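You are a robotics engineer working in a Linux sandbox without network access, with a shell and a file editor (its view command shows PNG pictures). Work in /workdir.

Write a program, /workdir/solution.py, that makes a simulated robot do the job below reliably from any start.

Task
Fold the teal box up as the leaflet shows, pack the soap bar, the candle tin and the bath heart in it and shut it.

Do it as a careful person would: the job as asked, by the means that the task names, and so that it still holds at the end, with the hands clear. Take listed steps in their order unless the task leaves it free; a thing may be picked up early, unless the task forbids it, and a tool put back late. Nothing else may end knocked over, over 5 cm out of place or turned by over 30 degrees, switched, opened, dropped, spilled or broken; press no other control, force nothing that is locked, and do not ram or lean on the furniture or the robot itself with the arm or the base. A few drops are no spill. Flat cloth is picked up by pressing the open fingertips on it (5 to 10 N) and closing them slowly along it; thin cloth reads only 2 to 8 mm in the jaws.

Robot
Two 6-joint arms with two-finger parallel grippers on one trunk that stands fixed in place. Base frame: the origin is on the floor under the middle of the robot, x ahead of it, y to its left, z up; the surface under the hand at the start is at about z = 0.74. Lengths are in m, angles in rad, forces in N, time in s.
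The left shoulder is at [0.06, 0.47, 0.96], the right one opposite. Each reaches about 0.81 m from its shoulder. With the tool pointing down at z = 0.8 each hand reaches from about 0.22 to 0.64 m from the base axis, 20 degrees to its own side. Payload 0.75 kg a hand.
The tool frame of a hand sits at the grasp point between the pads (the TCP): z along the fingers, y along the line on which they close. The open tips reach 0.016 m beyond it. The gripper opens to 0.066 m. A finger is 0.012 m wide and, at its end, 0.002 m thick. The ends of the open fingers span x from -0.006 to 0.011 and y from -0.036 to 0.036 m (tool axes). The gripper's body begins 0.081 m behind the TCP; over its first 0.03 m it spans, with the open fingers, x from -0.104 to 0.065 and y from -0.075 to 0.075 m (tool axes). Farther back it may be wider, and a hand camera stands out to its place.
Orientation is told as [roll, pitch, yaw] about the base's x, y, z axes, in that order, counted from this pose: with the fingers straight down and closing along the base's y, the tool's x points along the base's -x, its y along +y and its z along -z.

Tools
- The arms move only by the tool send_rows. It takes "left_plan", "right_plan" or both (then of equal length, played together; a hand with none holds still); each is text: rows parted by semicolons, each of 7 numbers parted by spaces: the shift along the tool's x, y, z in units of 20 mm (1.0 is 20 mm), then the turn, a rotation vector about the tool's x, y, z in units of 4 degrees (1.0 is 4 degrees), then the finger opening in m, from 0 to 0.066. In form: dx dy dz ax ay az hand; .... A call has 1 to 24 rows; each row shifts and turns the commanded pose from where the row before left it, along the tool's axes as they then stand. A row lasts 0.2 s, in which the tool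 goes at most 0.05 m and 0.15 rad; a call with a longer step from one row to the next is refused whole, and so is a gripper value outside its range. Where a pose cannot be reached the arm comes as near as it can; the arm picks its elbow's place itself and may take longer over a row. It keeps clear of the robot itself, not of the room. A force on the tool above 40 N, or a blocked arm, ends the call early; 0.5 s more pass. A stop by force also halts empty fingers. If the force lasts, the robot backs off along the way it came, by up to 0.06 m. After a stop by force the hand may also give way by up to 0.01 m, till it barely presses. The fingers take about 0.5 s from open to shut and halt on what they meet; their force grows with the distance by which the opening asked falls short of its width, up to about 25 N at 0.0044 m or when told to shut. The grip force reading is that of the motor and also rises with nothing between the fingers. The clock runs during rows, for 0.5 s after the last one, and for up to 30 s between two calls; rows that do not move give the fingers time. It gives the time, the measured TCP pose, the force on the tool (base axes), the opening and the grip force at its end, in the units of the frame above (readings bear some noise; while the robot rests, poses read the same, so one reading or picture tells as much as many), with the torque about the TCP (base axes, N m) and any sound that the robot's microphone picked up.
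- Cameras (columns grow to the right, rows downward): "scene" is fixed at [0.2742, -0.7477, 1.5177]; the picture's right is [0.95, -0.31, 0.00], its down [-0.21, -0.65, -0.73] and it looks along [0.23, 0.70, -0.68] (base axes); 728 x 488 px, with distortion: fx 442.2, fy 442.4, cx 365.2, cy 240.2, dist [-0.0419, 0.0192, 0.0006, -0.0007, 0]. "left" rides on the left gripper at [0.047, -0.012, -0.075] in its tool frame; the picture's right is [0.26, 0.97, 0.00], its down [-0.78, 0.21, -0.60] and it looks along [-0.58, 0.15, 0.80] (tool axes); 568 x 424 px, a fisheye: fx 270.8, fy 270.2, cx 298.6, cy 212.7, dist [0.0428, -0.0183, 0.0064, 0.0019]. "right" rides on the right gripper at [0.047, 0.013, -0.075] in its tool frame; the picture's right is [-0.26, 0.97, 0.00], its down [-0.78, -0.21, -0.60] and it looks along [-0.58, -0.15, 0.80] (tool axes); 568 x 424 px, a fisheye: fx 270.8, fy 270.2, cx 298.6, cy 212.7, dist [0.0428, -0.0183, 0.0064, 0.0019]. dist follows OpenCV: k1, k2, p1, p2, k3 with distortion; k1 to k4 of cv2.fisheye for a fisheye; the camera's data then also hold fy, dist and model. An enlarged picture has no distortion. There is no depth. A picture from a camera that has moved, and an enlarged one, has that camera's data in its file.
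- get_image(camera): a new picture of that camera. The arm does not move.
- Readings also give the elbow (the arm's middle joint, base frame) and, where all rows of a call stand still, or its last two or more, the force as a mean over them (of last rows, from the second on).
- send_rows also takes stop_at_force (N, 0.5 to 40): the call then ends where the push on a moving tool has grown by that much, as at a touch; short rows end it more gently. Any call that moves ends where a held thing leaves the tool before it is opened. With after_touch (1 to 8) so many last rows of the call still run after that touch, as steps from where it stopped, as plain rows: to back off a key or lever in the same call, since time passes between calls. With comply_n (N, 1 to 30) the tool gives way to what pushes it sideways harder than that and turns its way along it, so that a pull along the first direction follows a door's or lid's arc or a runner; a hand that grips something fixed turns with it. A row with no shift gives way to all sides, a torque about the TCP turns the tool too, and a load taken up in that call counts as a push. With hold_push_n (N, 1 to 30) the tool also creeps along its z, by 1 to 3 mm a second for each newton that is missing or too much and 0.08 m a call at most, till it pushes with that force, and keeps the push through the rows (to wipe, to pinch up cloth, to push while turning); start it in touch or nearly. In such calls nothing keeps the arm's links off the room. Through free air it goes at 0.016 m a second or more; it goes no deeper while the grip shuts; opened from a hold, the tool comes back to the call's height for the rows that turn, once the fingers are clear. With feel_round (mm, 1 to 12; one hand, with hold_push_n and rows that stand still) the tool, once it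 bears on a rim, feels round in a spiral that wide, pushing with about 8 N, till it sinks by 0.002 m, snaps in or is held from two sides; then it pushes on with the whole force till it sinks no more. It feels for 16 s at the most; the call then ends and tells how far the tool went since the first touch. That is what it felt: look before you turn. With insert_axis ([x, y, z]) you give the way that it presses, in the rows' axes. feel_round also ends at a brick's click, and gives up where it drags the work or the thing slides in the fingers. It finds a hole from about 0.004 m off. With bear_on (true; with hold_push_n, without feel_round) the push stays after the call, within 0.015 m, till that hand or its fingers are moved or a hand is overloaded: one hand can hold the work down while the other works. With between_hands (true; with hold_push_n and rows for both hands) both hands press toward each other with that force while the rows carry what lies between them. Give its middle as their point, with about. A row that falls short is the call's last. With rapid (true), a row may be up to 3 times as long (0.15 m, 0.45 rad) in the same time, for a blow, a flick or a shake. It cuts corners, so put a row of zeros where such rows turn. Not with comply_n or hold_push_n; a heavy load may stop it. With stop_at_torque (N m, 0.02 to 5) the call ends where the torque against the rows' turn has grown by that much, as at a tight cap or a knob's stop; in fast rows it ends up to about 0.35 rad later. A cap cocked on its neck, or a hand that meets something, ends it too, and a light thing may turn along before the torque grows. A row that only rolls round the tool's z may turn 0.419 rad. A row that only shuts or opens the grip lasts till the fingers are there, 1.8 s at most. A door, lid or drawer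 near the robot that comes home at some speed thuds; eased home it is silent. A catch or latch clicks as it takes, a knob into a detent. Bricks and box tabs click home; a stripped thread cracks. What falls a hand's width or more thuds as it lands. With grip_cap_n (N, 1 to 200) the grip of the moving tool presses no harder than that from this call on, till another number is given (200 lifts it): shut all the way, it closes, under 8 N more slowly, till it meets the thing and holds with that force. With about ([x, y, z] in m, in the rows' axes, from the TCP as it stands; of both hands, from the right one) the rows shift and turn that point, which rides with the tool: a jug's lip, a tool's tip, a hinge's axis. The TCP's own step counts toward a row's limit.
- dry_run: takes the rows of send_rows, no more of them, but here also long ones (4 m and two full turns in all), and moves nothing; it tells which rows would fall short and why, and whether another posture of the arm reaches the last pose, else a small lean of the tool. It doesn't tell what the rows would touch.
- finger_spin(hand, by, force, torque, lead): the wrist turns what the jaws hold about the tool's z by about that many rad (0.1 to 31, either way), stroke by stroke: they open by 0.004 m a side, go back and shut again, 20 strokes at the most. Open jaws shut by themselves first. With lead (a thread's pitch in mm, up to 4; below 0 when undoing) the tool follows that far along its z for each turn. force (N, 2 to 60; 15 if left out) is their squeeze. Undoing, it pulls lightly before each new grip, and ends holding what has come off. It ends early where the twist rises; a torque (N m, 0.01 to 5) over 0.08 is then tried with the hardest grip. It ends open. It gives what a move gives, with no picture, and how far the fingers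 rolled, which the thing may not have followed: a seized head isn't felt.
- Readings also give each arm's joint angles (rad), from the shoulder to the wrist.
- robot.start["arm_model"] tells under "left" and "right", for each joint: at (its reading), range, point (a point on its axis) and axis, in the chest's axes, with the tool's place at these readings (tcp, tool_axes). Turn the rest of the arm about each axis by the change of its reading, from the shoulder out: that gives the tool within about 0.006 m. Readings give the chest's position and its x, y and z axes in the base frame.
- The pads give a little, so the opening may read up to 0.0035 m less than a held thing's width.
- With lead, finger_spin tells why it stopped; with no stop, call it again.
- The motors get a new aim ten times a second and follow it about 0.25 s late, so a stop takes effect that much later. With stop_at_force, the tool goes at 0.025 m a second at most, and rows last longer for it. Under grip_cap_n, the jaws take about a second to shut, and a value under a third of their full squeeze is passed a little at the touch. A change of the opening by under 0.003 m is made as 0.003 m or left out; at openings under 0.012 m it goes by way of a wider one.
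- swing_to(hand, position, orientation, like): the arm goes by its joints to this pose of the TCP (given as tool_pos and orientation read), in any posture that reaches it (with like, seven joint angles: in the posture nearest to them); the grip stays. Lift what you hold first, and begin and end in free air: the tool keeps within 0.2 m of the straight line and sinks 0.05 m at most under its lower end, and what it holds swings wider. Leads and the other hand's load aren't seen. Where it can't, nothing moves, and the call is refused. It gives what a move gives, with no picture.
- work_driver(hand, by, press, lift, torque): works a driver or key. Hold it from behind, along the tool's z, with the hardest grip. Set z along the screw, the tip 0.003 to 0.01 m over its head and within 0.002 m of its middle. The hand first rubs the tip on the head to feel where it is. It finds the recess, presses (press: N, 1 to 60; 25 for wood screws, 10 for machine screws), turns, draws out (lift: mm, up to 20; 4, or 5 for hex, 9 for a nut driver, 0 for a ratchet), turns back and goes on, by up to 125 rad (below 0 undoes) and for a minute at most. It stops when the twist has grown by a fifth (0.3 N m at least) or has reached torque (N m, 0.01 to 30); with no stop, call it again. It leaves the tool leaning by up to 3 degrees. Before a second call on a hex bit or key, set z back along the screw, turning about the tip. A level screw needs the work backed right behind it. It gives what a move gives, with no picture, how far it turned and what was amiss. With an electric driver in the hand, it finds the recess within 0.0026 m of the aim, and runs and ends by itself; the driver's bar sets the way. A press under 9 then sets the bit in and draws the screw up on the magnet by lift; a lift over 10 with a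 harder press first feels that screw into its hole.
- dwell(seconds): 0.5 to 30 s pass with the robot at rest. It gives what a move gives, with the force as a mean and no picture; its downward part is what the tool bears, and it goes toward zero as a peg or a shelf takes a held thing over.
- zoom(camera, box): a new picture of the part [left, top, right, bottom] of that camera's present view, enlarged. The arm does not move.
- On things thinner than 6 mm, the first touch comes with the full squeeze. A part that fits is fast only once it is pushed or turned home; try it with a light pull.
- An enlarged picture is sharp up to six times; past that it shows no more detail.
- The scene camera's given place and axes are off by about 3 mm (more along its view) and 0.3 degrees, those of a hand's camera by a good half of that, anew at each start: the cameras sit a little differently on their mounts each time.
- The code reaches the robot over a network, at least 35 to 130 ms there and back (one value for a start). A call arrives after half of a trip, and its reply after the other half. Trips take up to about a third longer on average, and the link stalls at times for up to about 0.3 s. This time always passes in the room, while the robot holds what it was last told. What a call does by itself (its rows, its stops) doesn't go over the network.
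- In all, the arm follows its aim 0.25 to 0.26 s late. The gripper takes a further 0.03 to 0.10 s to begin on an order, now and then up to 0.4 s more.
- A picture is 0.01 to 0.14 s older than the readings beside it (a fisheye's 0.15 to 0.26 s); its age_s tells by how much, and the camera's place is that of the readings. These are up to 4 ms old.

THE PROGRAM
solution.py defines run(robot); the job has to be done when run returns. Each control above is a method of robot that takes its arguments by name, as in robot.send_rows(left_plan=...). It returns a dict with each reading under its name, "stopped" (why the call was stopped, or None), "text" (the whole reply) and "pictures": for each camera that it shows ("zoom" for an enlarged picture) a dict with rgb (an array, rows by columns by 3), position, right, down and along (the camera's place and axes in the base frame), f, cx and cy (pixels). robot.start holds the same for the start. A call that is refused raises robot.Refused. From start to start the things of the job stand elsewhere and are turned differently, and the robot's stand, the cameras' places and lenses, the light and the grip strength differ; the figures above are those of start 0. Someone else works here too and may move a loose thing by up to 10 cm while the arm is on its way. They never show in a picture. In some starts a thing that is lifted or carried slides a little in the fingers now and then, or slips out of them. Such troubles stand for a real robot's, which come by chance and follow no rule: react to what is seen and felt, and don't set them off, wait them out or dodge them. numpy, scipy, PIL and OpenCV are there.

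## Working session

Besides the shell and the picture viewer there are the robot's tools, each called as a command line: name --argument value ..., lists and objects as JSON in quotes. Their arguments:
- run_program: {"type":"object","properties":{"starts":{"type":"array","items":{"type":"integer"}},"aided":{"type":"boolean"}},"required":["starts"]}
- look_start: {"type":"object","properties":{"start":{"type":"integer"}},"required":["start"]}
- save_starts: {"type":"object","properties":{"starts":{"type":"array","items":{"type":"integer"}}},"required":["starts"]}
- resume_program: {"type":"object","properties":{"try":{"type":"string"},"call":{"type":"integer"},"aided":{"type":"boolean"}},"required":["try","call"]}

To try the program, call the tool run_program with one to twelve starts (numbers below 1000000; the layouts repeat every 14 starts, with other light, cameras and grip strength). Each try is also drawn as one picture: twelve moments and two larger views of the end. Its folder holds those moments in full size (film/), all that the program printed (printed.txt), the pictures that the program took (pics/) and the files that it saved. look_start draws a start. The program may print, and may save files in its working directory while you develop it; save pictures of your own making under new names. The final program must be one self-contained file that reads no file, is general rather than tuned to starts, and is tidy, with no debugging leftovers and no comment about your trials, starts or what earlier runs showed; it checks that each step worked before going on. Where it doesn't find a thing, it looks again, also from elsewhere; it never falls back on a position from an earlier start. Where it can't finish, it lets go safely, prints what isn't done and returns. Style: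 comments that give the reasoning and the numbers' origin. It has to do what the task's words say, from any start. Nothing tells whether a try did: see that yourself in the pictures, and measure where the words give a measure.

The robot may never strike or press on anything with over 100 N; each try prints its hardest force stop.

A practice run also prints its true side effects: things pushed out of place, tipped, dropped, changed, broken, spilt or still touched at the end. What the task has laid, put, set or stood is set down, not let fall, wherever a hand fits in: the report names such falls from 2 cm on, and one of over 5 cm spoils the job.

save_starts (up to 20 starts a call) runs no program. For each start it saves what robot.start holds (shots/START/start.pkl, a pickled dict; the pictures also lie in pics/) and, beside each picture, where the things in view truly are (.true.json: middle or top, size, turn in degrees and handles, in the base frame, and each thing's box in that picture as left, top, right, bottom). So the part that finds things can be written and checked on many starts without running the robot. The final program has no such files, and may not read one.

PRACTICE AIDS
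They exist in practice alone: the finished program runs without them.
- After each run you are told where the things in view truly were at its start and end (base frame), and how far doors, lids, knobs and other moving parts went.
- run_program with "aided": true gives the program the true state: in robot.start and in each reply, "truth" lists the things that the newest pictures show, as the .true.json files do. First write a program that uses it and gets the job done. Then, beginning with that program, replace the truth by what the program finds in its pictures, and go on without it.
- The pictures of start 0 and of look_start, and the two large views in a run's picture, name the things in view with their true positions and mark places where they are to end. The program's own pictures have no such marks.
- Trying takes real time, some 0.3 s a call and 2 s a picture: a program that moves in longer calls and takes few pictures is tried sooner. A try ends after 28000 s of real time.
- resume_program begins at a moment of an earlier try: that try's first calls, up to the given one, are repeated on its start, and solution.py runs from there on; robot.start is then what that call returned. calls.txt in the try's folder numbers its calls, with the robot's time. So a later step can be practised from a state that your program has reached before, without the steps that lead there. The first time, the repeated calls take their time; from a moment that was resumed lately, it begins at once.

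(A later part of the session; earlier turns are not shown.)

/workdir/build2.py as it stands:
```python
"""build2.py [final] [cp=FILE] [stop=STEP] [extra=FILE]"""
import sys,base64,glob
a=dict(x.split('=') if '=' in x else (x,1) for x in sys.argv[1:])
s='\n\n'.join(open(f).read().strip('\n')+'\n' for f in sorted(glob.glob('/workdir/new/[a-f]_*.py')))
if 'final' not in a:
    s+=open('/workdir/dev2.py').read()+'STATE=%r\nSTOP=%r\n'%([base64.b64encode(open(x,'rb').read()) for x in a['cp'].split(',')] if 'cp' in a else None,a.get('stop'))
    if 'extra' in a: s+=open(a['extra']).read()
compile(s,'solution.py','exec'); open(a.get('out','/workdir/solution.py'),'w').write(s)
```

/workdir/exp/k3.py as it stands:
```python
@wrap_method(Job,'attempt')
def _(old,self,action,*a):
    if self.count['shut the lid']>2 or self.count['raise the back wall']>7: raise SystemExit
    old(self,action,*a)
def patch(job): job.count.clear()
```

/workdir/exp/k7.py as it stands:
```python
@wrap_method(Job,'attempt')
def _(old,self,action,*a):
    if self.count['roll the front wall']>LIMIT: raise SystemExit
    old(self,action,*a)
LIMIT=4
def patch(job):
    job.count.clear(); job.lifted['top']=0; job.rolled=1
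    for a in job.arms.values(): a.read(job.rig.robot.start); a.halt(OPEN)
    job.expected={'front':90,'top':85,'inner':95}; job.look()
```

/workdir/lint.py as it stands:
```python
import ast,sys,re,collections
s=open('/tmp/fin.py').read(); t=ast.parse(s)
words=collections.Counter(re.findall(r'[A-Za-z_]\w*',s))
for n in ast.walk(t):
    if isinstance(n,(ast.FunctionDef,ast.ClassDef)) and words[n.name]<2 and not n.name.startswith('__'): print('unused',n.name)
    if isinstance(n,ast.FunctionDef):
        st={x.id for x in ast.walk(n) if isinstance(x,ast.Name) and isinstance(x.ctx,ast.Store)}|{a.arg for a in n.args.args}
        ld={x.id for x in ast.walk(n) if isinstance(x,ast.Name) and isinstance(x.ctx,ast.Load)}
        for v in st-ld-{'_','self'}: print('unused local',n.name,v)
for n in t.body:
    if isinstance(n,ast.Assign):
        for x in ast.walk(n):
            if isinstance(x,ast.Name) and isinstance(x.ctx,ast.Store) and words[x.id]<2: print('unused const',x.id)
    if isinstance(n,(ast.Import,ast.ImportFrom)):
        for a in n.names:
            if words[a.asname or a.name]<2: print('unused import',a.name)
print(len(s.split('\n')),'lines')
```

View /workdir/pics/s.png

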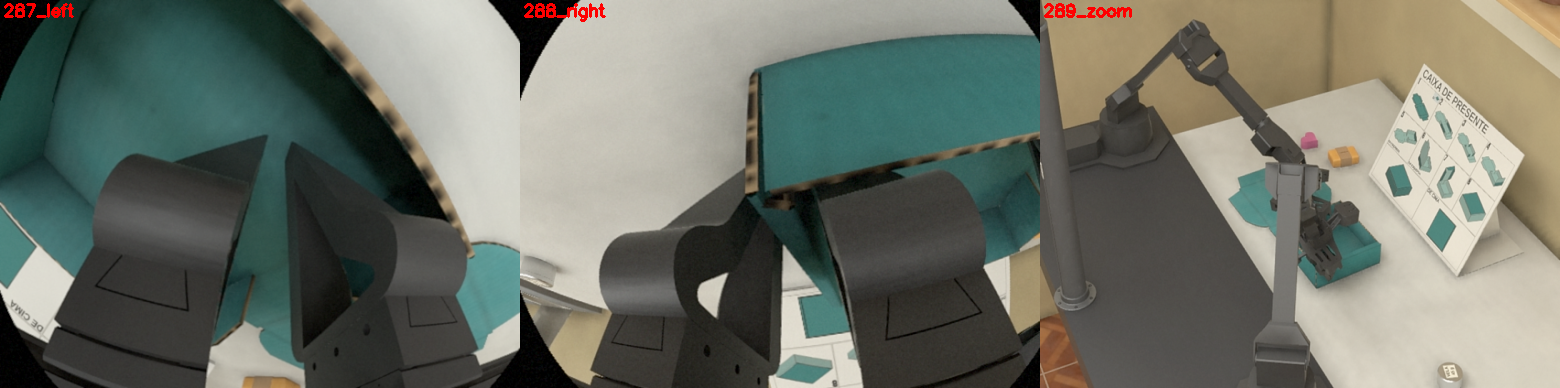

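```bash
cd /workdir && sed -i 's/^LIMIT=4/LIMIT=8/' exp/k7.py && python3 build2.py cp=runs/101_start239/cp0260.pkl extra=exp/k7.py
```

```text
(no output)
```

resume_program --try "100_start239" --call 347 --aided true

```text
start 239: the program ran to its end; ended at 1316 s after 281 calls; force stops 0; side effects: none; picture: runs/108_start239/film.png
truly, at the start (base frame, m): teal box middle [0.387, 0.161, 0.741], turned -168.0 degrees; soap bar middle [0.552, 0.415, 0.752], turned 126.0 degrees; teal box inside top [0.387, 0.16, 0.743], turned -168.0 degrees; candle tin middle [0.442, -0.313, 0.753], turned 90.0 degrees; bath heart middle [0.461, 0.416, 0.751], turned -27.0 degrees; teal box right back ear middle [0.302, 0.024, 0.741], turned to 0.0 degrees (shut 90.0, open 0.0); teal box right lid wing middle [0.337, -0.088, 0.741], turned to 0.0 degrees (shut 90.0, open 0.0); teal box back wall middle [0.412, 0.047, 0.741], turned to -0.0 degrees (shut 90.0, open 0.0); teal box right side middle [0.277, 0.138, 0.741], turned to 0.0 degrees (shut 90.0, open 0.0); teal box lid middle [0.436, -0.063, 0.741], turned to 0.0 degrees (shut 90.0, open 0.0); teal box lid flap middle [0.459, -0.167, 0.741], turned to 0.0 degrees (shut 90.0, open 0.0); teal box left back ear middle [0.521, 0.071, 0.741], turned to 0.0 degrees (shut 90.0, open 0.0); teal box left lid wing middle [0.536, -0.044, 0.741], turned to 0.0 degrees (shut 90.0, open 0.0); teal box right front ear middle [0.253, 0.252, 0.741], turned to -0.0 degrees (shut 90.0, open 0.0); teal box inner wall middle [0.35, 0.332, 0.741], turned to 0.0 degrees (shut 90.0, open 0.0); teal box left side middle [0.497, 0.185, 0.741], turned to 0.0 degrees (shut 90.0, open 0.0)
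truly, at the end (base frame, m): teal box wall top middle [0.368, 0.103, 0.793], turned to 90.4 degrees (shut 90.0, open 0.0); teal box front wall middle [0.368, 0.107, 0.767], turned to 89.4 degrees (shut 90.0, open 0.0); teal box lid flap middle [0.368, 0.095, 0.77], turned to 86.8 degrees (shut 90.0, open 0.0); teal box inner wall middle [0.368, 0.099, 0.767], turned to 88.8 degrees (shut 90.0, open 0.0); teal box lid middle [0.367, 0.008, 0.792], turned to 93.0 degrees (shut 90.0, open 0.0); teal box right side middle [0.28, 0.015, 0.767], turned to 89.4 degrees (shut 90.0, open 0.0); teal box left side middle [0.454, 0.014, 0.767], turned to 89.7 degrees (shut 90.0, open 0.0); teal box back wall middle [0.367, -0.078, 0.767], turned to 87.6 degrees (shut 90.0, open 0.0); leaflet middle [0.739, 0.031, 0.873], turned -78.0 degrees
truly, parts that move: teal box right back ear turns from 90 (shut) to 0 (open) degrees: 0 at the start, 0 to 90.2 on the way, 89.7 at the end; teal box right lid wing turns from 90 (shut) to 0 (open) degrees: 0 at the start, 0 to 168.3 on the way, 95.2 at the end; teal box back wall turns from 90 (shut) to 0 (open) degrees: -0 at the start, -0.2 to 90.5 on the way, 87.6 at the end; teal box right side turns from 90 (shut) to 0 (open) degrees: 0 at the start, 0 to 91.9 on the way, 89.4 at the end; teal box lid turns from 90 (shut) to 0 (open) degrees: 0 at the start, -0.1 to 93 on the way, 93 at the end; teal box lid flap turns from 90 (shut) to 0 (open) degrees: 0 at the start, -23.3 to 121.6 on the way, 86.8 at the end; teal box left back ear turns from 90 (shut) to 0 (open) degrees: 0 at the start, 0 to 90.5 on the way, 90 at the end; teal box left lid wing turns from 90 (shut) to 0 (open) degrees: 0 at the start, 0 to 161.3 on the way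, 89 at the end
done
```

```bash
cd /workdir && cut -c1-150 runs/108_start239/log.txt; python3 build2.py cp=runs/095_start235/cp0303.pkl extra=exp/k3.py stop="fold the wingR"
```

```text
  look #263 734s (396,-4,-181.0) w0.004 e(1,-1,0.7) front -1/0 top 32/12 inner 39/61 sR 84 soap(551,417)e3 candle(564,-361)e5 bath(455,467)e4
#263 roll the front wall fold_front
   plan reach_in:1893 l other_arm=0.09
  look #280 779s (392,-9,-180.9) w0.000 e(2,-1,0.5) front 44/41 top -11/11 inner 41/24
#280 roll the front wall fold_front
   plan roll_front:1768 l other_arm=0.02
  look #320 873s (384,-15,-182.8) w0.000 e(1,-1,0.6) front 90/90 top 96/76 inner 91/103 sR 90
#320 roll the front wall fold_front
  look #328 889s (375,-5,-181.9) w0.000 e(1,-1,0.7) front 91/89 top 91/88 inner 91/91
#328 raise the back wall fold_back
  look #341 915s (378,-4,-181.8) w0.000 e(1,-2,0.6) flap 9/9
#341 raise the back wall fold_back
  look #354 940s (379,-1,-181.5) w0.000 e(1,-1,0.7) flap 22/22
#354 raise the back wall fold_back
  look #372 982s (377,2,-180.8) w0.003 e(1,-2,0.7) back 38/38 lid 8/7 flap 24/23
#372 fold the wingL 
  look #389 1021s (376,3,-181.0) w0.001 e(1,-1,0.7) flap -2/-3 wL 74/74
#389 fold the wingL 
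  look #403 1056s (371,7,-181.2) w0.000 e(0,-2,0.8) wL 90/89
#403 fold the wingR 
  look #421 1099s (371,8,-181.1) w0.002 e(1,-1,0.7) flap -4/-3 wR 73/74
#421 fold the wingR 
  look #436 1133s (369,9,-179.7) w0.000 e(1,-2,0.9) wR 98/95
#436 fold the flap 
  look #454 1172s (368,11,-179.8) w0.001 e(1,-1,0.7) flap 67/65
#454 pack the soap bar 
  look #473 1200s (367,11,-179.7) w0.000 e(-0,-1,0.9) candle(563,-363)e3 bath(454,468)e5 soap(394,-15)e4
#473 pack the candle tin 
  look #494 1232s (368,10,-179.7) w0.000 e(0,-2,0.8) bath(454,468)e5 soap(395,-16)e5 candle(324,-17)e3
#494 pack the bath heart 
  look #513 1255s (366,12,-179.6) w0.000 e(-1,-2,0.9) soap(394,-15)e4 candle(323,-16)e3 bath(346,44)e3
#513 shut the lid shut_lid
  look #541 1316s (367,13,-179.4) w0.000 e(0,-2,0.9) back 91/88 lid 97/93 flap 88/87
PRINT #541 done
end #541 1316 s {'roll the front wall': 3, 'raise the back wall': 3}
```

resume_program --try "095_start235" --call 349 --aided true

```text
start 235: the program ran to its end; ended at 992 s after 69 calls; force stops 0; side effects: none; picture: runs/109_start235/film.png
truly, at the start (base frame, m): teal box middle [0.44, -0.056, 0.741], turned -7.0 degrees; soap bar middle [0.328, 0.366, 0.752], turned -107.0 degrees; teal box inside top [0.441, -0.054, 0.743], turned -7.0 degrees; candle tin middle [0.587, -0.309, 0.753], turned 100.0 degrees; bath heart middle [0.482, 0.382, 0.751], turned 118.0 degrees; teal box left lid wing middle [0.369, 0.188, 0.741], turned to 0.0 degrees (shut 90.0, open 0.0); teal box left side middle [0.329, -0.042, 0.741], turned to 0.0 degrees (shut 90.0, open 0.0); teal box lid middle [0.469, 0.171, 0.741], turned to 0.0 degrees (shut 90.0, open 0.0); teal box left front ear middle [0.314, -0.159, 0.741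], turned to -0.0 degrees (shut 90.0, open 0.0); teal box lid flap middle [0.483, 0.278, 0.741], turned to 0.0 degrees (shut 90.0, open 0.0); teal box left back ear middle [0.344, 0.074, 0.741], turned to 0.0 degrees (shut 90.0, open 0.0); teal box front wall middle [0.426, -0.172, 0.741], turned to -0.0 degrees (shut 90.0, open 0.0); teal box back wall middle [0.455, 0.06, 0.741], turned to -0.0 degrees (shut 90.0, open 0.0); teal box wall top middle [0.422, -0.201, 0.741], turned to -0.0 degrees (shut 90.0, open 0.0); teal box inner wall middle [0.418, -0.229, 0.741], turned to 0.0 degrees (shut 90.0, open 0.0); teal box right lid wing middle [0.571, 0.162, 0.741], turned to 0.0 degrees (shut 90.0, open 0.0)
truly, at the end (base frame, m): teal box middle [0.385, -0.038, 0.741], turned 1.0 degrees; soap bar middle [0.332, 0.569, 0.752], turned -108.0 degrees; teal box inside top [0.385, -0.036, 0.743], turned 1.0 degrees; candle tin middle [0.587, -0.309, 0.753], turned 100.0 degrees; bath heart middle [0.591, 0.377, 0.751], turned 117.0 degrees; teal box lid flap middle [0.38, 0.198, 0.934], turned to -2.8 degrees (shut 90.0, open 0.0); teal box wall top middle [0.387, -0.126, 0.792], turned to 93.8 degrees (shut 90.0, open 0.0); teal box front wall middle [0.387, -0.13, 0.767], turned to 89.5 degrees (shut 90.0, open 0.0); teal box inner wall middle [0.387, -0.123, 0.767], turned to 85.4 degrees (shut 90.0, open 0.0); teal box left side middle [0.299, -0.04, 0.767], turned to 89.8 degrees (shut 90.0, open 0.0); teal box right side middle [0.472, -0.036, 0.767], turned to 90.2 degrees (shut 90.0, open 0.0); teal box lid middle [0.381, 0.142, 0.843], turned to 26.9 degrees (shut 90.0, open 0.0); teal box left lid wing middle [0.279, 0.141, 0.846], turned to 0.1 degrees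 (shut 90.0, open 0.0); teal box right lid wing middle [0.463, 0.128, 0.856], turned to 93.2 degrees (shut 90.0, open 0.0); teal box left back ear middle [0.325, 0.049, 0.767], turned to 90.1 degrees (shut 90.0, open 0.0); teal box right back ear middle [0.441, 0.052, 0.767], turned to 89.6 degrees (shut 90.0, open 0.0)
truly, parts that move: teal box left lid wing turns from 90 (shut) to 0 (open) degrees: 0 at the start, 0 to 0.1 on the way, 0.1 at the end; teal box left side turns from 90 (shut) to 0 (open) degrees: 0 at the start, 0 to 158.6 on the way, 89.8 at the end; teal box lid turns from 90 (shut) to 0 (open) degrees: 0 at the start, -0.4 to 47.1 on the way, 26.9 at the end; teal box left front ear turns from 90 (shut) to 0 (open) degrees: -0 at the start, -70.9 to 172 on the way, 89.6 at the end; teal box lid flap turns from 90 (shut) to 0 (open) degrees: 0 at the start, -17.9 to 43.9 on the way, -2.8 at the end; teal box left back ear turns from 90 (shut) to 0 (open) degrees: 0 at the start, -70.8 to 172 on the way, 90.1 at the end; teal box front wall turns from 90 (shut) to 0 (open) degrees: -0 at the start, -0.5 to 90.6 on the way, 89.5 at the end; teal box back wall turns from 90 (shut) to 0 (open) degrees: -0 at the start, -1.3 to 90.5 on the way, 32.2 at the end
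```

```bash
cd /workdir && cut -c1-150 runs/109_start235/log.txt; python3 build2.py final
```

```text
#303 raise the back wall fold_back
  look #321 866s (386,-29,1.9) w0.000 e(-5,3,0.1) back 17/15 lid 23/25 flap 20/20 candle(583,-304)e6 soap(325,567)e7 bath(580,375)e11
#321 raise the back wall fold_back
  look #336 907s (385,-32,1.3) w0.002 e(-5,1,0.4) back 37 lid 23/27
#336 fold the wingR 
  look #354 948s (383,-33,1.4) w0.002 e(-5,3,0.3) flap -5/-3 wR 74/74
#354 fold the wingR 
  look #372 992s (380,-35,1.6) w0.003 e(-5,1,0.3) wR 94/93
stopped on purpose
end #372 992 s {}
```

```bash
cd /workdir && awk 'length>120' new/*.py; python3 build2.py final out=/tmp/fin.py; python3 lint.py; python3 build2.py final && cp solution.py final_110.py && rm -rf new_110 && cp -r new new_110
```

```text
unused run
2482 lines
```

run_program --starts '[248,249,250,251,252,253,254,255,256,257,258,259]' --aided false

```text
start 248: the program ran to its end; ended at 1113 s after 536 calls; force stops 0; side effects: none; picture: runs/110_start248/film.png
truly, at the start (base frame, m): teal box middle [0.394, 0.065, 0.741], turned 162.0 degrees; soap bar middle [0.419, 0.335, 0.752], turned -4.0 degrees; teal box inside top [0.393, 0.063, 0.743], turned 162.0 degrees; candle tin middle [0.508, -0.422, 0.753], turned 4.0 degrees; bath heart middle [0.655, 0.305, 0.751], turned 59.0 degrees; teal box back wall middle [0.358, -0.047, 0.741], turned to -0.0 degrees (shut 90.0, open 0.0); teal box lid middle [0.323, -0.153, 0.741], turned to 0.0 degrees (shut 90.0, open 0.0); teal box right back ear middle [0.251, -0.012, 0.741], turned to 0.0 degrees (shut 90.0, open 0.0); teal box left back ear middle [0.464, -0.081, 0.741], turned to 0.0 degrees (shut 90.0, open 0.0);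 teal box right lid wing middle [0.225, -0.125, 0.741], turned to 0.0 degrees (shut 90.0, open 0.0); teal box left lid wing middle [0.419, -0.188, 0.741], turned to 0.0 degrees (shut 90.0, open 0.0); teal box right side middle [0.287, 0.099, 0.741], turned to 0.0 degrees (shut 90.0, open 0.0); teal box left side middle [0.5, 0.03, 0.741], turned to 0.0 degrees (shut 90.0, open 0.0); teal box lid flap middle [0.29, -0.256, 0.741], turned to 0.0 degrees (shut 90.0, open 0.0); teal box right front ear middle [0.323, 0.211, 0.741], turned to -0.0 degrees (shut 90.0, open 0.0); teal box wall top middle [0.438, 0.204, 0.741], turned to -0.0 degrees (shut 90.0, open 0.0)
truly, at the end (base frame, m): teal box wall top middle [0.382, 0.118, 0.793], turned to 87.4 degrees (shut 90.0, open 0.0); teal box front wall middle [0.382, 0.122, 0.767], turned to 89.4 degrees (shut 90.0, open 0.0); teal box lid flap middle [0.382, 0.111, 0.77], turned to 89.9 degrees (shut 90.0, open 0.0); teal box inner wall middle [0.382, 0.114, 0.768], turned to 91.8 degrees (shut 90.0, open 0.0); teal box lid middle [0.379, 0.025, 0.792], turned to 90.3 degrees (shut 90.0, open 0.0); teal box right lid wing middle [0.298, 0.03, 0.772], turned to 92.6 degrees (shut 90.0, open 0.0); teal box right side middle [0.292, 0.032, 0.767], turned to 89.2 degrees (shut 90.0, open 0.0); teal box left side middle [0.466, 0.027, 0.767], turned to 89.2 degrees (shut 90.0, open 0.0); teal box back wall middle [0.377, -0.062, 0.767], turned to 90.1 degrees (shut 90.0, open 0.0)
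truly, parts that move: teal box back wall turns from 90 (shut) to 0 (open) degrees: -0 at the start, -0.2 to 90.5 on the way, 90.1 at the end; teal box lid turns from 90 (shut) to 0 (open) degrees: 0 at the start, -0.1 to 90.3 on the way, 90.3 at the end; teal box right back ear turns from 90 (shut) to 0 (open) degrees: 0 at the start, -72.1 to 172 on the way, 89.7 at the end; teal box left back ear turns from 90 (shut) to 0 (open) degrees: 0 at the start, -73.8 to 171 on the way, 89.6 at the end; teal box right lid wing turns from 90 (shut) to 0 (open) degrees: 0 at the start, 0 to 163 on the way, 92.6 at the end; teal box left lid wing turns from 90 (shut) to 0 (open) degrees: 0 at the start, 0 to 166.4 on the way, 89.7 at the end; teal box right side turns from 90 (shut) to 0 (open) degrees: 0 at the start, 0 to 159 on the way, 89.2 at the end; teal box left side turns from 90 (shut) to 0 (open) degrees: 0 at the start, 0 to 159.6 on the way, 89.2 at the end
The box is folded, packed and shut.

start 249: the program ran to its end; ended at 1167 s after 557 calls; force stops 0; side effects: none; picture: runs/110_start249/film.png
truly, at the start (base frame, m): teal box middle [0.44, -0.056, 0.741], turned -7.0 degrees; soap bar middle [0.328, 0.367, 0.752], turned -107.0 degrees; teal box inside top [0.441, -0.054, 0.743], turned -7.0 degrees; candle tin middle [0.587, -0.308, 0.753], turned 100.0 degrees; bath heart middle [0.482, 0.382, 0.751], turned 118.0 degrees; teal box left lid wing middle [0.369, 0.188, 0.741], turned to 0.0 degrees (shut 90.0, open 0.0); teal box left front ear middle [0.314, -0.158, 0.741], turned to -0.0 degrees (shut 90.0, open 0.0); teal box lid middle [0.469, 0.171, 0.741], turned to 0.0 degrees (shut 90.0, open 0.0); teal box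 lid flap middle [0.483, 0.278, 0.741], turned to 0.0 degrees (shut 90.0, open 0.0); teal box left side middle [0.329, -0.042, 0.741], turned to 0.0 degrees (shut 90.0, open 0.0); teal box front wall middle [0.426, -0.172, 0.741], turned to -0.0 degrees (shut 90.0, open 0.0); teal box wall top middle [0.422, -0.201, 0.741], turned to -0.0 degrees (shut 90.0, open 0.0); teal box inner wall middle [0.418, -0.229, 0.741], turned to 0.0 degrees (shut 90.0, open 0.0); teal box left back ear middle [0.344, 0.074, 0.741], turned to 0.0 degrees (shut 90.0, open 0.0); teal box back wall middle [0.455, 0.06, 0.741], turned to -0.0 degrees (shut 90.0, open 0.0); teal box right lid wing middle [0.571, 0.162, 0.741], turned to 0.0 degrees (shut 90.0, open 0.0)
truly, at the end (base frame, m): teal box wall top middle [0.362, -0.134, 0.792], turned to 93.1 degrees (shut 90.0, open 0.0); teal box front wall middle [0.362, -0.138, 0.767], turned to 89.5 degrees (shut 90.0, open 0.0); teal box lid flap middle [0.362, -0.126, 0.77], turned to 86.8 degrees (shut 90.0, open 0.0); teal box inner wall middle [0.362, -0.13, 0.767], turned to 86.1 degrees (shut 90.0, open 0.0); teal box lid middle [0.36, -0.039, 0.792], turned to 93.0 degrees (shut 90.0, open 0.0); teal box left lid wing middle [0.279, -0.043, 0.772], turned to 94.1 degrees (shut 90.0, open 0.0); teal box right side middle [0.447, -0.044, 0.767], turned to 89.6 degrees (shut 90.0, open 0.0); teal box left side middle [0.274, -0.047, 0.767], turned to 90.1 degrees (shut 90.0, open 0.0); teal box back wall middle [0.358, 0.047, 0.767], turned to 87.6 degrees (shut 90.0, open 0.0)
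truly, parts that move: teal box left lid wing turns from 90 (shut) to 0 (open) degrees: 0 at the start, 0 to 172 on the way, 94.1 at the end; teal box left front ear turns from 90 (shut) to 0 (open) degrees: -0 at the start, -69 to 172 on the way, 89.6 at the end; teal box lid turns from 90 (shut) to 0 (open) degrees: 0 at the start, -0.1 to 93 on the way, 93 at the end; teal box lid flap turns from 90 (shut) to 0 (open) degrees: 0 at the start, -20.8 to 121.7 on the way, 86.8 at the end; teal box left side turns from 90 (shut) to 0 (open) degrees: 0 at the start, 0 to 158 on the way, 90.1 at the end; teal box front wall turns from 90 (shut) to 0 (open) degrees: -0 at the start, -0.1 to 91.3 on the way, 89.5 at the end; teal box wall top turns from 90 (shut) to 0 (open) degrees: -0 at the start, -0.4 to 93.3 on the way, 93.1 at the end; teal box inner wall turns from 90 (shut) to 0 (open) degrees: 0 at the start, -0.1 to 110.2 on the way, 86.1 at the end
Backing off: the jaws missed the soap bar.
The box is folded, packed and shut.

start 250: the program ran to its end; ended at 1079 s after 499 calls; force stops 0; side effects: none; picture: runs/110_start250/film.png
truly, at the start (base frame, m): teal box middle [0.411, -0.077, 0.741], turned 168.0 degrees; soap bar middle [0.59, 0.301, 0.752], turned -109.0 degrees; teal box inside top [0.411, -0.079, 0.743], turned 168.0 degrees; candle tin middle [0.51, -0.482, 0.753], turned -84.0 degrees; bath heart middle [0.245, 0.162, 0.751], turned -169.0 degrees; teal box left lid wing middle [0.462, -0.326, 0.741], turned to 0.0 degrees (shut 90.0, open 0.0); teal box left back ear middle [0.496, -0.215, 0.741], turned to 0.0 degrees (shut 90.0, open 0.0); teal box back wall middle [0.387, -0.192, 0.741], turned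 to -0.0 degrees (shut 90.0, open 0.0); teal box lid middle [0.363, -0.301, 0.741], turned to 0.0 degrees (shut 90.0, open 0.0); teal box lid flap middle [0.34, -0.406, 0.741], turned to 0.0 degrees (shut 90.0, open 0.0); teal box right lid wing middle [0.263, -0.283, 0.741], turned to 0.0 degrees (shut 90.0, open 0.0); teal box left side middle [0.521, -0.101, 0.741], turned to 0.0 degrees (shut 90.0, open 0.0); teal box right back ear middle [0.277, -0.168, 0.741], turned to 0.0 degrees (shut 90.0, open 0.0); teal box right front ear middle [0.326, 0.061, 0.741], turned to -0.0 degrees (shut 90.0, open 0.0); leaflet middle [0.71, -0.19, 0.873], turned -81.0 degrees; teal box wall top middle [0.442, 0.066, 0.741], turned to -0.0 degrees (shut 90.0, open 0.0)
truly, at the end (base frame, m): teal box wall top middle [0.386, 0.112, 0.792], turned to 94.0 degrees (shut 90.0, open 0.0); teal box lid flap middle [0.386, 0.104, 0.775], turned to 88.1 degrees (shut 90.0, open 0.0); teal box front wall middle [0.386, 0.115, 0.767], turned to 89.5 degrees (shut 90.0, open 0.0); teal box lid middle [0.391, 0.016, 0.794], turned to 91.4 degrees (shut 90.0, open 0.0); teal box right side middle [0.305, 0.019, 0.767], turned to 91.2 degrees (shut 90.0, open 0.0); teal box left side middle [0.476, 0.028, 0.767], turned to 91.4 degrees (shut 90.0, open 0.0); teal box back wall middle [0.395, -0.069, 0.767], turned to 87.5 degrees (shut 90.0, open 0.0)
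truly, parts that move: teal box left lid wing turns from 90 (shut) to 0 (open) degrees: 0 at the start, -0.3 to 164.6 on the way, 93.9 at the end; teal box left back ear turns from 90 (shut) to 0 (open) degrees: 0 at the start, -69.1 to 172 on the way, 91.1 at the end; teal box back wall turns from 90 (shut) to 0 (open) degrees: -0 at the start, -0.8 to 90.5 on the way, 87.5 at the end; teal box lid turns from 90 (shut) to 0 (open) degrees: 0 at the start, -0.1 to 91.4 on the way, 91.4 at the end; teal box lid flap turns from 90 (shut) to 0 (open) degrees: 0 at the start, -20.8 to 121.2 on the way, 88.1 at the end; teal box right lid wing turns from 90 (shut) to 0 (open) degrees: 0 at the start, -0.3 to 167.3 on the way, 94.2 at the end; teal box left side turns from 90 (shut) to 0 (open) degrees: 0 at the start, 0 to 158.1 on the way, 91.4 at the end; teal box right back ear turns from 90 (shut) to 0 (open) degrees: 0 at the start, -68.9 to 172 on the way, 91.1 at the end
The box is folded, packed and shut.

start 251: the program ran to its end; ended at 989 s after 476 calls; force stops 0; side effects: none; picture: runs/110_start251/film.png
truly, at the start (base frame, m): teal box middle [0.351, 0.048, 0.741], turned 158.0 degrees; soap bar middle [0.324, 0.281, 0.752], turned -140.0 degrees; teal box inside top [0.35, 0.047, 0.743], turned 158.0 degrees; candle tin middle [0.55, -0.397, 0.753], turned 53.0 degrees; bath heart middle [0.379, 0.409, 0.751], turned -101.0 degrees; teal box back wall middle [0.306, -0.061, 0.741], turned to -0.0 degrees (shut 90.0, open 0.0); teal box right back ear middle [0.203, -0.018, 0.741], turned to 0.0 degrees (shut 90.0, open 0.0); teal box right side middle [0.247, 0.09, 0.741], turned to 0.0 degrees (shut 90.0, open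 0.0); teal box lid middle [0.264, -0.164, 0.741], turned to 0.0 degrees (shut 90.0, open 0.0); teal box inner wall middle [0.417, 0.21, 0.741], turned to 0.0 degrees (shut 90.0, open 0.0); teal box right front ear middle [0.291, 0.199, 0.741], turned to -0.0 degrees (shut 90.0, open 0.0); teal box left back ear middle [0.41, -0.102, 0.741], turned to 0.0 degrees (shut 90.0, open 0.0); teal box wall top middle [0.406, 0.183, 0.741], turned to -0.0 degrees (shut 90.0, open 0.0); teal box right lid wing middle [0.168, -0.129, 0.741], turned to 0.0 degrees (shut 90.0, open 0.0); teal box front wall middle [0.395, 0.157, 0.741], turned to -0.0 degrees (shut 90.0, open 0.0); teal box left side middle [0.455, 0.006, 0.741], turned to 0.0 degrees (shut 90.0, open 0.0)
truly, at the end (base frame, m): teal box wall top middle [0.39, 0.094, 0.792], turned to 93.6 degrees (shut 90.0, open 0.0); teal box front wall middle [0.39, 0.098, 0.767], turned to 89.5 degrees (shut 90.0, open 0.0); teal box lid flap middle [0.39, 0.086, 0.769], turned to 86.7 degrees (shut 90.0, open 0.0); teal box inner wall middle [0.39, 0.09, 0.767], turned to 85.5 degrees (shut 90.0, open 0.0); teal box lid middle [0.389, -0.001, 0.791], turned to 93.0 degrees (shut 90.0, open 0.0); teal box right lid wing middle [0.308, 0.003, 0.771], turned to 92.8 degrees (shut 90.0, open 0.0); teal box right side middle [0.302, 0.007, 0.767], turned to 90.0 degrees (shut 90.0, open 0.0); teal box left side middle [0.475, 0.004, 0.767], turned to 91.4 degrees (shut 90.0, open 0.0); teal box back wall middle [0.387, -0.087, 0.767], turned to 87.6 degrees (shut 90.0, open 0.0); leaflet middle [0.654, 0.01, 0.873], turned -98.0 degrees
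truly, parts that move: teal box back wall turns from 90 (shut) to 0 (open) degrees: -0 at the start, -0.7 to 90.5 on the way, 87.6 at the end; teal box right back ear turns from 90 (shut) to 0 (open) degrees: 0 at the start, -72.6 to 172 on the way, 90.6 at the end; teal box right side turns from 90 (shut) to 0 (open) degrees: 0 at the start, 0 to 159.1 on the way, 90 at the end; teal box lid turns from 90 (shut) to 0 (open) degrees: 0 at the start, -0.2 to 93 on the way, 93 at the end; teal box inner wall turns from 90 (shut) to 0 (open) degrees: 0 at the start, 0 to 109.2 on the way, 85.5 at the end; teal box right front ear turns from 90 (shut) to 0 (open) degrees: -0 at the start, -72.6 to 172 on the way, 89.6 at the end; teal box left back ear turns from 90 (shut) to 0 (open) degrees: 0 at the start, -69.3 to 172 on the way, 90.6 at the end; teal box wall top turns from 90 (shut) to 0 (open) degrees: -0 at the start, -0 to 97.3 on the way, 93.6 at the end
The box is folded, packed and shut.

start 252: the program ran to its end; ended at 1011 s after 474 calls; force stops 0; side effects: none; picture: runs/110_start252/film.png
truly, at the start (base frame, m): teal box middle [0.484, 0.045, 0.741], turned 160.0 degrees; soap bar middle [0.57, 0.464, 0.752], turned -30.0 degrees; teal box inside top [0.484, 0.044, 0.743], turned 160.0 degrees; candle tin middle [0.568, -0.456, 0.753], turned -98.0 degrees; bath heart middle [0.492, 0.314, 0.751], turned 144.0 degrees; teal box right front ear middle [0.419, 0.194, 0.741], turned to -0.0 degrees (shut 90.0, open 0.0); teal box right side middle [0.379, 0.083, 0.741], turned to 0.0 degrees (shut 90.0, open 0.0); teal box right back ear middle [0.339, -0.026, 0.741], turned to 0.0 degrees (shut 90.0, open 0.0);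 teal box front wall middle [0.524, 0.156, 0.741], turned to -0.0 degrees (shut 90.0, open 0.0); teal box wall top middle [0.534, 0.183, 0.741], turned to -0.0 degrees (shut 90.0, open 0.0); teal box inner wall middle [0.544, 0.209, 0.741], turned to 0.0 degrees (shut 90.0, open 0.0); teal box right lid wing middle [0.309, -0.139, 0.741], turned to 0.0 degrees (shut 90.0, open 0.0); teal box back wall middle [0.444, -0.065, 0.741], turned to -0.0 degrees (shut 90.0, open 0.0); teal box lid middle [0.406, -0.17, 0.741], turned to 0.0 degrees (shut 90.0, open 0.0); teal box left front ear middle [0.63, 0.118, 0.741], turned to -0.0 degrees (shut 90.0, open 0.0); teal box lid flap middle [0.37, -0.271, 0.741], turned to 0.0 degrees (shut 90.0, open 0.0)
truly, at the end (base frame, m): teal box middle [0.367, 0.027, 0.741], turned -179.0 degrees; teal box wall top middle [0.366, 0.115, 0.792], turned to 93.9 degrees (shut 90.0, open 0.0); teal box lid flap middle [0.366, 0.107, 0.775], turned to 88.1 degrees (shut 90.0, open 0.0); teal box front wall middle [0.366, 0.118, 0.767], turned to 89.5 degrees (shut 90.0, open 0.0); teal box inner wall middle [0.366, 0.111, 0.767], turned to 85.3 degrees (shut 90.0, open 0.0); teal box lid middle [0.367, 0.019, 0.794], turned to 91.5 degrees (shut 90.0, open 0.0); teal box right side middle [0.281, 0.026, 0.767], turned to 90.1 degrees (shut 90.0, open 0.0); teal box left side middle [0.454, 0.027, 0.767], turned to 90.1 degrees (shut 90.0, open 0.0); teal box back wall middle [0.368, -0.066, 0.767], turned to 87.5 degrees (shut 90.0, open 0.0)
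truly, parts that move: teal box right front ear turns from 90 (shut) to 0 (open) degrees: -0 at the start, -73.7 to 172 on the way, 89.6 at the end; teal box right side turns from 90 (shut) to 0 (open) degrees: 0 at the start, 0 to 159.4 on the way, 90.1 at the end; teal box right back ear turns from 90 (shut) to 0 (open) degrees: 0 at the start, -73.6 to 172 on the way, 90.4 at the end; teal box front wall turns from 90 (shut) to 0 (open) degrees: -0 at the start, -0.1 to 90.7 on the way, 89.5 at the end; teal box wall top turns from 90 (shut) to 0 (open) degrees: -0 at the start, -0.5 to 97.3 on the way, 93.9 at the end; teal box inner wall turns from 90 (shut) to 0 (open) degrees: 0 at the start, -0.1 to 109.1 on the way, 85.3 at the end; teal box right lid wing turns from 90 (shut) to 0 (open) degrees: 0 at the start, 0 to 171.1 on the way, 92.4 at the end; teal box back wall turns from 90 (shut) to 0 (open) degrees: -0 at the start, -1.8 to 90.5 on the way, 87.5 at the end
The box is folded, packed and shut.

start 253: the program ran to its end; ended at 1200 s after 556 calls; force stops 0; side effects: none; picture: runs/110_start253/film.png
truly, at the start (base frame, m): teal box middle [0.387, 0.162, 0.741], turned -168.0 degrees; soap bar middle [0.552, 0.415, 0.752], turned 126.0 degrees; teal box inside top [0.387, 0.16, 0.743], turned -168.0 degrees; candle tin middle [0.442, -0.313, 0.753], turned 90.0 degrees; bath heart middle [0.461, 0.416, 0.751], turned -27.0 degrees; teal box right back ear middle [0.302, 0.024, 0.741], turned to 0.0 degrees (shut 90.0, open 0.0); teal box inner wall middle [0.35, 0.332, 0.741], turned to 0.0 degrees (shut 90.0, open 0.0); teal box wall top middle [0.356, 0.304, 0.741], turned to -0.0 degrees (shut 90.0,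 open 0.0); teal box front wall middle [0.362, 0.276, 0.741], turned to -0.0 degrees (shut 90.0, open 0.0); teal box left front ear middle [0.471, 0.3, 0.741], turned to -0.0 degrees (shut 90.0, open 0.0); teal box right lid wing middle [0.337, -0.087, 0.741], turned to 0.0 degrees (shut 90.0, open 0.0); teal box right side middle [0.277, 0.138, 0.741], turned to 0.0 degrees (shut 90.0, open 0.0); teal box back wall middle [0.412, 0.047, 0.741], turned to -0.0 degrees (shut 90.0, open 0.0); teal box right front ear middle [0.252, 0.253, 0.741], turned to -0.0 degrees (shut 90.0, open 0.0); teal box lid middle [0.436, -0.062, 0.741], turned to 0.0 degrees (shut 90.0, open 0.0); teal box left side middle [0.497, 0.186, 0.741], turned to 0.0 degrees (shut 90.0, open 0.0)
truly, at the end (base frame, m): teal box wall top middle [0.386, 0.097, 0.793], turned to 89.0 degrees (shut 90.0, open 0.0); teal box front wall middle [0.386, 0.101, 0.767], turned to 89.4 degrees (shut 90.0, open 0.0); teal box lid flap middle [0.385, 0.09, 0.77], turned to 89.4 degrees (shut 90.0, open 0.0); teal box inner wall middle [0.385, 0.094, 0.767], turned to 90.2 degrees (shut 90.0, open 0.0); teal box lid middle [0.381, 0.004, 0.792], turned to 90.7 degrees (shut 90.0, open 0.0); teal box right side middle [0.294, 0.013, 0.767], turned to 89.2 degrees (shut 90.0, open 0.0); teal box left side middle [0.468, 0.005, 0.767], turned to 89.2 degrees (shut 90.0, open 0.0); teal box back wall middle [0.376, -0.083, 0.767], turned to 89.7 degrees (shut 90.0, open 0.0); leaflet middle [0.739, 0.032, 0.873], turned -78.0 degrees
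truly, parts that move: teal box right back ear turns from 90 (shut) to 0 (open) degrees: 0 at the start, -55.7 to 172 on the way, 90.9 at the end; teal box inner wall turns from 90 (shut) to 0 (open) degrees: 0 at the start, 0 to 127.7 on the way, 90.2 at the end; teal box wall top turns from 90 (shut) to 0 (open) degrees: -0 at the start, -0.2 to 89.6 on the way, 89 at the end; teal box front wall turns from 90 (shut) to 0 (open) degrees: -0 at the start, -0.3 to 90.6 on the way, 89.4 at the end; teal box left front ear turns from 90 (shut) to 0 (open) degrees: -0 at the start, -63.1 to 169.1 on the way, 89.6 at the end; teal box right lid wing turns from 90 (shut) to 0 (open) degrees: 0 at the start, 0 to 163.9 on the way, 93.5 at the end; teal box right side turns from 90 (shut) to 0 (open) degrees: 0 at the start, 0 to 154 on the way, 89.2 at the end; teal box back wall turns from 90 (shut) to 0 (open) degrees: -0 at the start, -0.6 to 90.5 on the way, 89.7 at the end
The box is folded, packed and shut.

start 254: the program ran to its end; ended at 1066 s after 499 calls; force stops 0; side effects: none; picture: runs/110_start254/film.png
truly, at the start (base frame, m): teal box middle [0.418, -0.001, 0.741], turned 170.0 degrees; soap bar middle [0.474, 0.287, 0.752], turned -82.0 degrees; teal box inside top [0.417, -0.003, 0.743], turned 170.0 degrees; candle tin middle [0.499, -0.473, 0.753], turned -91.0 degrees; bath heart middle [0.566, 0.275, 0.751], turned -69.0 degrees; teal box right front ear middle [0.328, 0.134, 0.741], turned to -0.0 degrees (shut 90.0, open 0.0); teal box inner wall middle [0.448, 0.171, 0.741], turned to 0.0 degrees (shut 90.0, open 0.0); teal box wall top middle [0.443, 0.143, 0.741], turned to -0.0 degrees (shut 90.0, open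 0.0); teal box front wall middle [0.438, 0.114, 0.741], turned to -0.0 degrees (shut 90.0, open 0.0); teal box right lid wing middle [0.276, -0.212, 0.741], turned to 0.0 degrees (shut 90.0, open 0.0); teal box right back ear middle [0.287, -0.096, 0.741], turned to 0.0 degrees (shut 90.0, open 0.0); teal box right side middle [0.307, 0.019, 0.741], turned to 0.0 degrees (shut 90.0, open 0.0); teal box lid middle [0.377, -0.227, 0.741], turned to 0.0 degrees (shut 90.0, open 0.0); teal box back wall middle [0.397, -0.117, 0.741], turned to -0.0 degrees (shut 90.0, open 0.0); teal box left front ear middle [0.549, 0.094, 0.741], turned to -0.0 degrees (shut 90.0, open 0.0); teal box lid flap middle [0.358, -0.333, 0.741], turned to 0.0 degrees (shut 90.0, open 0.0)
truly, at the end (base frame, m): teal box wall top middle [0.376, 0.119, 0.792], turned to 94.1 degrees (shut 90.0, open 0.0); teal box front wall middle [0.376, 0.123, 0.767], turned to 89.5 degrees (shut 90.0, open 0.0); teal box lid flap middle [0.376, 0.111, 0.772], turned to 87.4 degrees (shut 90.0, open 0.0); teal box inner wall middle [0.376, 0.116, 0.767], turned to 85.1 degrees (shut 90.0, open 0.0); teal box lid middle [0.378, 0.024, 0.793], turned to 92.3 degrees (shut 90.0, open 0.0); teal box right lid wing middle [0.298, 0.025, 0.773], turned to 94.2 degrees (shut 90.0, open 0.0); teal box right side middle [0.292, 0.029, 0.767], turned to 90.6 degrees (shut 90.0, open 0.0); teal box left side middle [0.464, 0.033, 0.767], turned to 91.4 degrees (shut 90.0, open 0.0); teal box back wall middle [0.38, -0.062, 0.767], turned to 87.6 degrees (shut 90.0, open 0.0)
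truly, parts that move: teal box right front ear turns from 90 (shut) to 0 (open) degrees: -0 at the start, -73.3 to 172 on the way, 89.6 at the end; teal box inner wall turns from 90 (shut) to 0 (open) degrees: 0 at the start, 0 to 109 on the way, 85.1 at the end; teal box wall top turns from 90 (shut) to 0 (open) degrees: -0 at the start, -0.4 to 98.3 on the way, 94.1 at the end; teal box front wall turns from 90 (shut) to 0 (open) degrees: -0 at the start, -0.1 to 90.9 on the way, 89.5 at the end; teal box right lid wing turns from 90 (shut) to 0 (open) degrees: 0 at the start, 0 to 169 on the way, 94.2 at the end; teal box right back ear turns from 90 (shut) to 0 (open) degrees: 0 at the start, -73.2 to 172 on the way, 90.8 at the end; teal box right side turns from 90 (shut) to 0 (open) degrees: 0 at the start, 0 to 159.3 on the way, 90.6 at the end; teal box lid turns from 90 (shut) to 0 (open) degrees: 0 at the start, -0.1 to 92.3 on the way, 92.3 at the end
The box is folded, packed and shut.

start 255: the program ran to its end; ended at 997 s after 459 calls; force stops 0; side effects: none; picture: runs/110_start255/film.png
truly, at the start (base frame, m): teal box middle [0.386, -0.167, 0.741], turned 14.0 degrees; soap bar middle [0.598, 0.287, 0.752], turned -10.0 degrees; teal box inside top [0.385, -0.166, 0.743], turned 14.0 degrees; candle tin middle [0.446, -0.468, 0.753], turned 71.0 degrees; bath heart middle [0.282, 0.26, 0.751], turned 35.0 degrees; teal box wall top middle [0.422, -0.309, 0.741], turned to -0.0 degrees (shut 90.0, open 0.0); teal box front wall middle [0.415, -0.281, 0.741], turned to -0.0 degrees (shut 90.0, open 0.0); teal box inner wall middle [0.429, -0.336, 0.741], turned to 0.0 degrees (shut 90.0, open 0.0); teal box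 right front ear middle [0.523, -0.253, 0.741], turned to -0.0 degrees (shut 90.0, open 0.0); teal box left front ear middle [0.306, -0.309, 0.741], turned to -0.0 degrees (shut 90.0, open 0.0); teal box right side middle [0.494, -0.139, 0.741], turned to 0.0 degrees (shut 90.0, open 0.0); teal box left side middle [0.277, -0.195, 0.741], turned to 0.0 degrees (shut 90.0, open 0.0); teal box lid middle [0.329, 0.055, 0.741], turned to 0.0 degrees (shut 90.0, open 0.0); teal box left lid wing middle [0.229, 0.033, 0.741], turned to 0.0 degrees (shut 90.0, open 0.0); teal box lid flap middle [0.302, 0.159, 0.741], turned to 0.0 degrees (shut 90.0, open 0.0); teal box back wall middle [0.357, -0.054, 0.741], turned to -0.0 degrees (shut 90.0, open 0.0)
truly, at the end (base frame, m): teal box wall top middle [0.357, -0.112, 0.792], turned to 93.8 degrees (shut 90.0, open 0.0); teal box front wall middle [0.357, -0.116, 0.767], turned to 89.5 degrees (shut 90.0, open 0.0); teal box lid flap middle [0.357, -0.104, 0.77], turned to 86.8 degrees (shut 90.0, open 0.0); teal box inner wall middle [0.357, -0.108, 0.767], turned to 85.4 degrees (shut 90.0, open 0.0); teal box lid middle [0.364, -0.017, 0.792], turned to 92.9 degrees (shut 90.0, open 0.0); teal box right side middle [0.449, -0.031, 0.767], turned to 91.5 degrees (shut 90.0, open 0.0); teal box left lid wing middle [0.283, -0.014, 0.772], turned to 91.2 degrees (shut 90.0, open 0.0); teal box left side middle [0.278, -0.017, 0.767], turned to 89.8 degrees (shut 90.0, open 0.0); teal box back wall middle [0.371, 0.068, 0.767], turned to 87.7 degrees (shut 90.0, open 0.0); teal box left back ear middle [0.313, 0.068, 0.767], turned to 90.5 degrees (shut 90.0, open 0.0); leaflet middle [0.724, -0.01, 0.873], turned -90.0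 degrees
truly, parts that move: teal box wall top turns from 90 (shut) to 0 (open) degrees: -0 at the start, -0 to 97.6 on the way, 93.8 at the end; teal box front wall turns from 90 (shut) to 0 (open) degrees: -0 at the start, -0.1 to 90.9 on the way, 89.5 at the end; teal box inner wall turns from 90 (shut) to 0 (open) degrees: 0 at the start, -0.1 to 109.6 on the way, 85.4 at the end; teal box right front ear turns from 90 (shut) to 0 (open) degrees: -0 at the start, -74.4 to 168.4 on the way, 89.6 at the end; teal box left front ear turns from 90 (shut) to 0 (open) degrees: -0 at the start, -66.1 to 172 on the way, 89.6 at the end; teal box right side turns from 90 (shut) to 0 (open) degrees: 0 at the start, 0 to 159.7 on the way, 91.5 at the end; teal box left side turns from 90 (shut) to 0 (open) degrees: 0 at the start, 0 to 157.1 on the way, 89.8 at the end; teal box lid turns from 90 (shut) to 0 (open) degrees: 0 at the start, -0.1 to 92.9 on the way, 92.9 at the end
The box is folded, packed and shut.

start 256: the program ran to its end; ended at 955 s after 466 calls; force stops 0; side effects: none; picture: runs/110_start256/film.png
truly, at the start (base frame, m): teal box middle [0.368, -0.004, 0.741], turned 178.0 degrees; soap bar middle [0.3, 0.245, 0.752], turned 112.0 degrees; teal box inside top [0.368, -0.006, 0.743], turned 178.0 degrees; candle tin middle [0.528, -0.404, 0.753], turned 135.0 degrees; bath heart middle [0.546, 0.358, 0.751], turned 119.0 degrees; teal box back wall middle [0.364, -0.121, 0.741], turned to -0.0 degrees (shut 90.0, open 0.0); teal box right back ear middle [0.252, -0.117, 0.741], turned to 0.0 degrees (shut 90.0, open 0.0); teal box inner wall middle [0.374, 0.171, 0.741], turned to 0.0 degrees (shut 90.0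, open 0.0); teal box wall top middle [0.373, 0.142, 0.741], turned to -0.0 degrees (shut 90.0, open 0.0); teal box lid middle [0.361, -0.233, 0.741], turned to 0.0 degrees (shut 90.0, open 0.0); teal box front wall middle [0.372, 0.113, 0.741], turned to -0.0 degrees (shut 90.0, open 0.0); teal box right side middle [0.256, 0.0, 0.741], turned to 0.0 degrees (shut 90.0, open 0.0); teal box right lid wing middle [0.259, -0.233, 0.741], turned to 0.0 degrees (shut 90.0, open 0.0); teal box left back ear middle [0.476, -0.124, 0.741], turned to 0.0 degrees (shut 90.0, open 0.0); teal box right front ear middle [0.26, 0.117, 0.741], turned to -0.0 degrees (shut 90.0, open 0.0); teal box left front ear middle [0.484, 0.11, 0.741], turned to -0.0 degrees (shut 90.0, open 0.0)
truly, at the end (base frame, m): teal box wall top middle [0.382, 0.115, 0.792], turned to 93.9 degrees (shut 90.0, open 0.0); teal box front wall middle [0.382, 0.118, 0.767], turned to 89.5 degrees (shut 90.0, open 0.0); teal box lid flap middle [0.382, 0.107, 0.769], turned to 86.7 degrees (shut 90.0, open 0.0); teal box inner wall middle [0.382, 0.111, 0.767], turned to 85.2 degrees (shut 90.0, open 0.0); teal box lid middle [0.383, 0.02, 0.791], turned to 93.1 degrees (shut 90.0, open 0.0); teal box right lid wing middle [0.302, 0.022, 0.771], turned to 93.5 degrees (shut 90.0, open 0.0); teal box right side middle [0.296, 0.026, 0.767], turned to 90.3 degrees (shut 90.0, open 0.0); teal box left side middle [0.468, 0.027, 0.767], turned to 91.5 degrees (shut 90.0, open 0.0); teal box back wall middle [0.383, -0.066, 0.767], turned to 87.7 degrees (shut 90.0, open 0.0); leaflet middle [0.695, -0.024, 0.873], turned -83.0 degrees
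truly, parts that move: teal box back wall turns from 90 (shut) to 0 (open) degrees: -0 at the start, -0.1 to 90.5 on the way, 87.7 at the end; teal box right back ear turns from 90 (shut) to 0 (open) degrees: 0 at the start, -61.4 to 172 on the way, 90.8 at the end; teal box inner wall turns from 90 (shut) to 0 (open) degrees: 0 at the start, 0 to 109.1 on the way, 85.2 at the end; teal box wall top turns from 90 (shut) to 0 (open) degrees: -0 at the start, -0.4 to 98.2 on the way, 93.9 at the end; teal box lid turns from 90 (shut) to 0 (open) degrees: 0 at the start, 0 to 93.1 on the way, 93.1 at the end; teal box front wall turns from 90 (shut) to 0 (open) degrees: -0 at the start, -0.1 to 90.7 on the way, 89.5 at the end; teal box right side turns from 90 (shut) to 0 (open) degrees: 0 at the start, 0 to 155.7 on the way, 90.3 at the end; teal box right lid wing turns from 90 (shut) to 0 (open) degrees: 0 at the start, 0 to 171.3 on the way, 93.5 at the end
The box is folded, packed and shut.

start 257: the program ran to its end; ended at 1038 s after 486 calls; force stops 0; side effects: none; picture: runs/110_start257/film.png
truly, at the start (base frame, m): teal box middle [0.282, 0.0, 0.741], turned 153.0 degrees; soap bar middle [0.232, 0.289, 0.752], turned -63.0 degrees; teal box inside top [0.281, -0.002, 0.743], turned 153.0 degrees; candle tin middle [0.378, -0.512, 0.753], turned 132.0 degrees; bath heart middle [0.402, 0.317, 0.751], turned 137.0 degrees; teal box inner wall middle [0.362, 0.155, 0.741], turned to -0.0 degrees (shut 90.0, open 0.0); teal box wall top middle [0.349, 0.129, 0.741], turned to -0.0 degrees (shut 90.0, open 0.0); teal box front wall middle [0.336, 0.104, 0.741], turned to -0.0 degrees (shut 90.0, open 0.0); teal box left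 front ear middle [0.435, 0.052, 0.741], turned to -0.0 degrees (shut 90.0, open 0.0); teal box right front ear middle [0.236, 0.156, 0.741], turned to -0.0 degrees (shut 90.0, open 0.0); leaflet middle [0.62, 0.036, 0.873], turned -80.0 degrees; teal box left side middle [0.381, -0.052, 0.741], turned to 0.0 degrees (shut 90.0, open 0.0); teal box back wall middle [0.227, -0.104, 0.741], turned to -0.0 degrees (shut 90.0, open 0.0); teal box right side middle [0.182, 0.051, 0.741], turned to 0.0 degrees (shut 90.0, open 0.0); teal box left back ear middle [0.327, -0.156, 0.741], turned to 0.0 degrees (shut 90.0, open 0.0); teal box lid middle [0.176, -0.204, 0.741], turned to 0.0 degrees (shut 90.0, open 0.0)
truly, at the end (base frame, m): teal box wall top middle [0.367, 0.095, 0.792], turned to 94.0 degrees (shut 90.0, open 0.0); teal box front wall middle [0.366, 0.098, 0.767], turned to 89.5 degrees (shut 90.0, open 0.0); teal box lid flap middle [0.367, 0.086, 0.769], turned to 86.6 degrees (shut 90.0, open 0.0); teal box inner wall middle [0.367, 0.091, 0.767], turned to 85.2 degrees (shut 90.0, open 0.0); teal box lid middle [0.374, -0.001, 0.791], turned to 93.1 degrees (shut 90.0, open 0.0); teal box left side middle [0.459, 0.013, 0.767], turned to 91.4 degrees (shut 90.0, open 0.0); teal box right lid wing middle [0.293, -0.004, 0.771], turned to 91.3 degrees (shut 90.0, open 0.0); teal box right side middle [0.288, -0.001, 0.767], turned to 90.4 degrees (shut 90.0, open 0.0); leaflet middle [0.62, 0.036, 0.873], turned -80.0 degrees; teal box back wall middle [0.381, -0.086, 0.767], turned to 87.6 degrees (shut 90.0, open 0.0)
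truly, parts that move: teal box inner wall turns from 90 (shut) to 0 (open) degrees: -0 at the start, -0 to 109 on the way, 85.2 at the end; teal box wall top turns from 90 (shut) to 0 (open) degrees: -0 at the start, -0 to 98.2 on the way, 94 at the end; teal box front wall turns from 90 (shut) to 0 (open) degrees: -0 at the start, -0.2 to 90.8 on the way, 89.5 at the end; teal box left front ear turns from 90 (shut) to 0 (open) degrees: -0 at the start, -70.9 to 172 on the way, 89.6 at the end; teal box right front ear turns from 90 (shut) to 0 (open) degrees: -0 at the start, -68.3 to 172 on the way, 89.6 at the end; teal box left side turns from 90 (shut) to 0 (open) degrees: 0 at the start, 0 to 158.6 on the way, 91.4 at the end; teal box back wall turns from 90 (shut) to 0 (open) degrees: -0 at the start, -0.5 to 90.5 on the way, 87.6 at the end; teal box right side turns from 90 (shut) to 0 (open) degrees: 0 at the start, 0 to 157.8 on the way, 90.4 at the end
Backing off: a pose is out of reach.
The box is folded, packed and shut.

start 258: the program ran to its end; ended at 1184 s after 561 calls; force stops 0; side effects: none; picture: runs/110_start258/film.png
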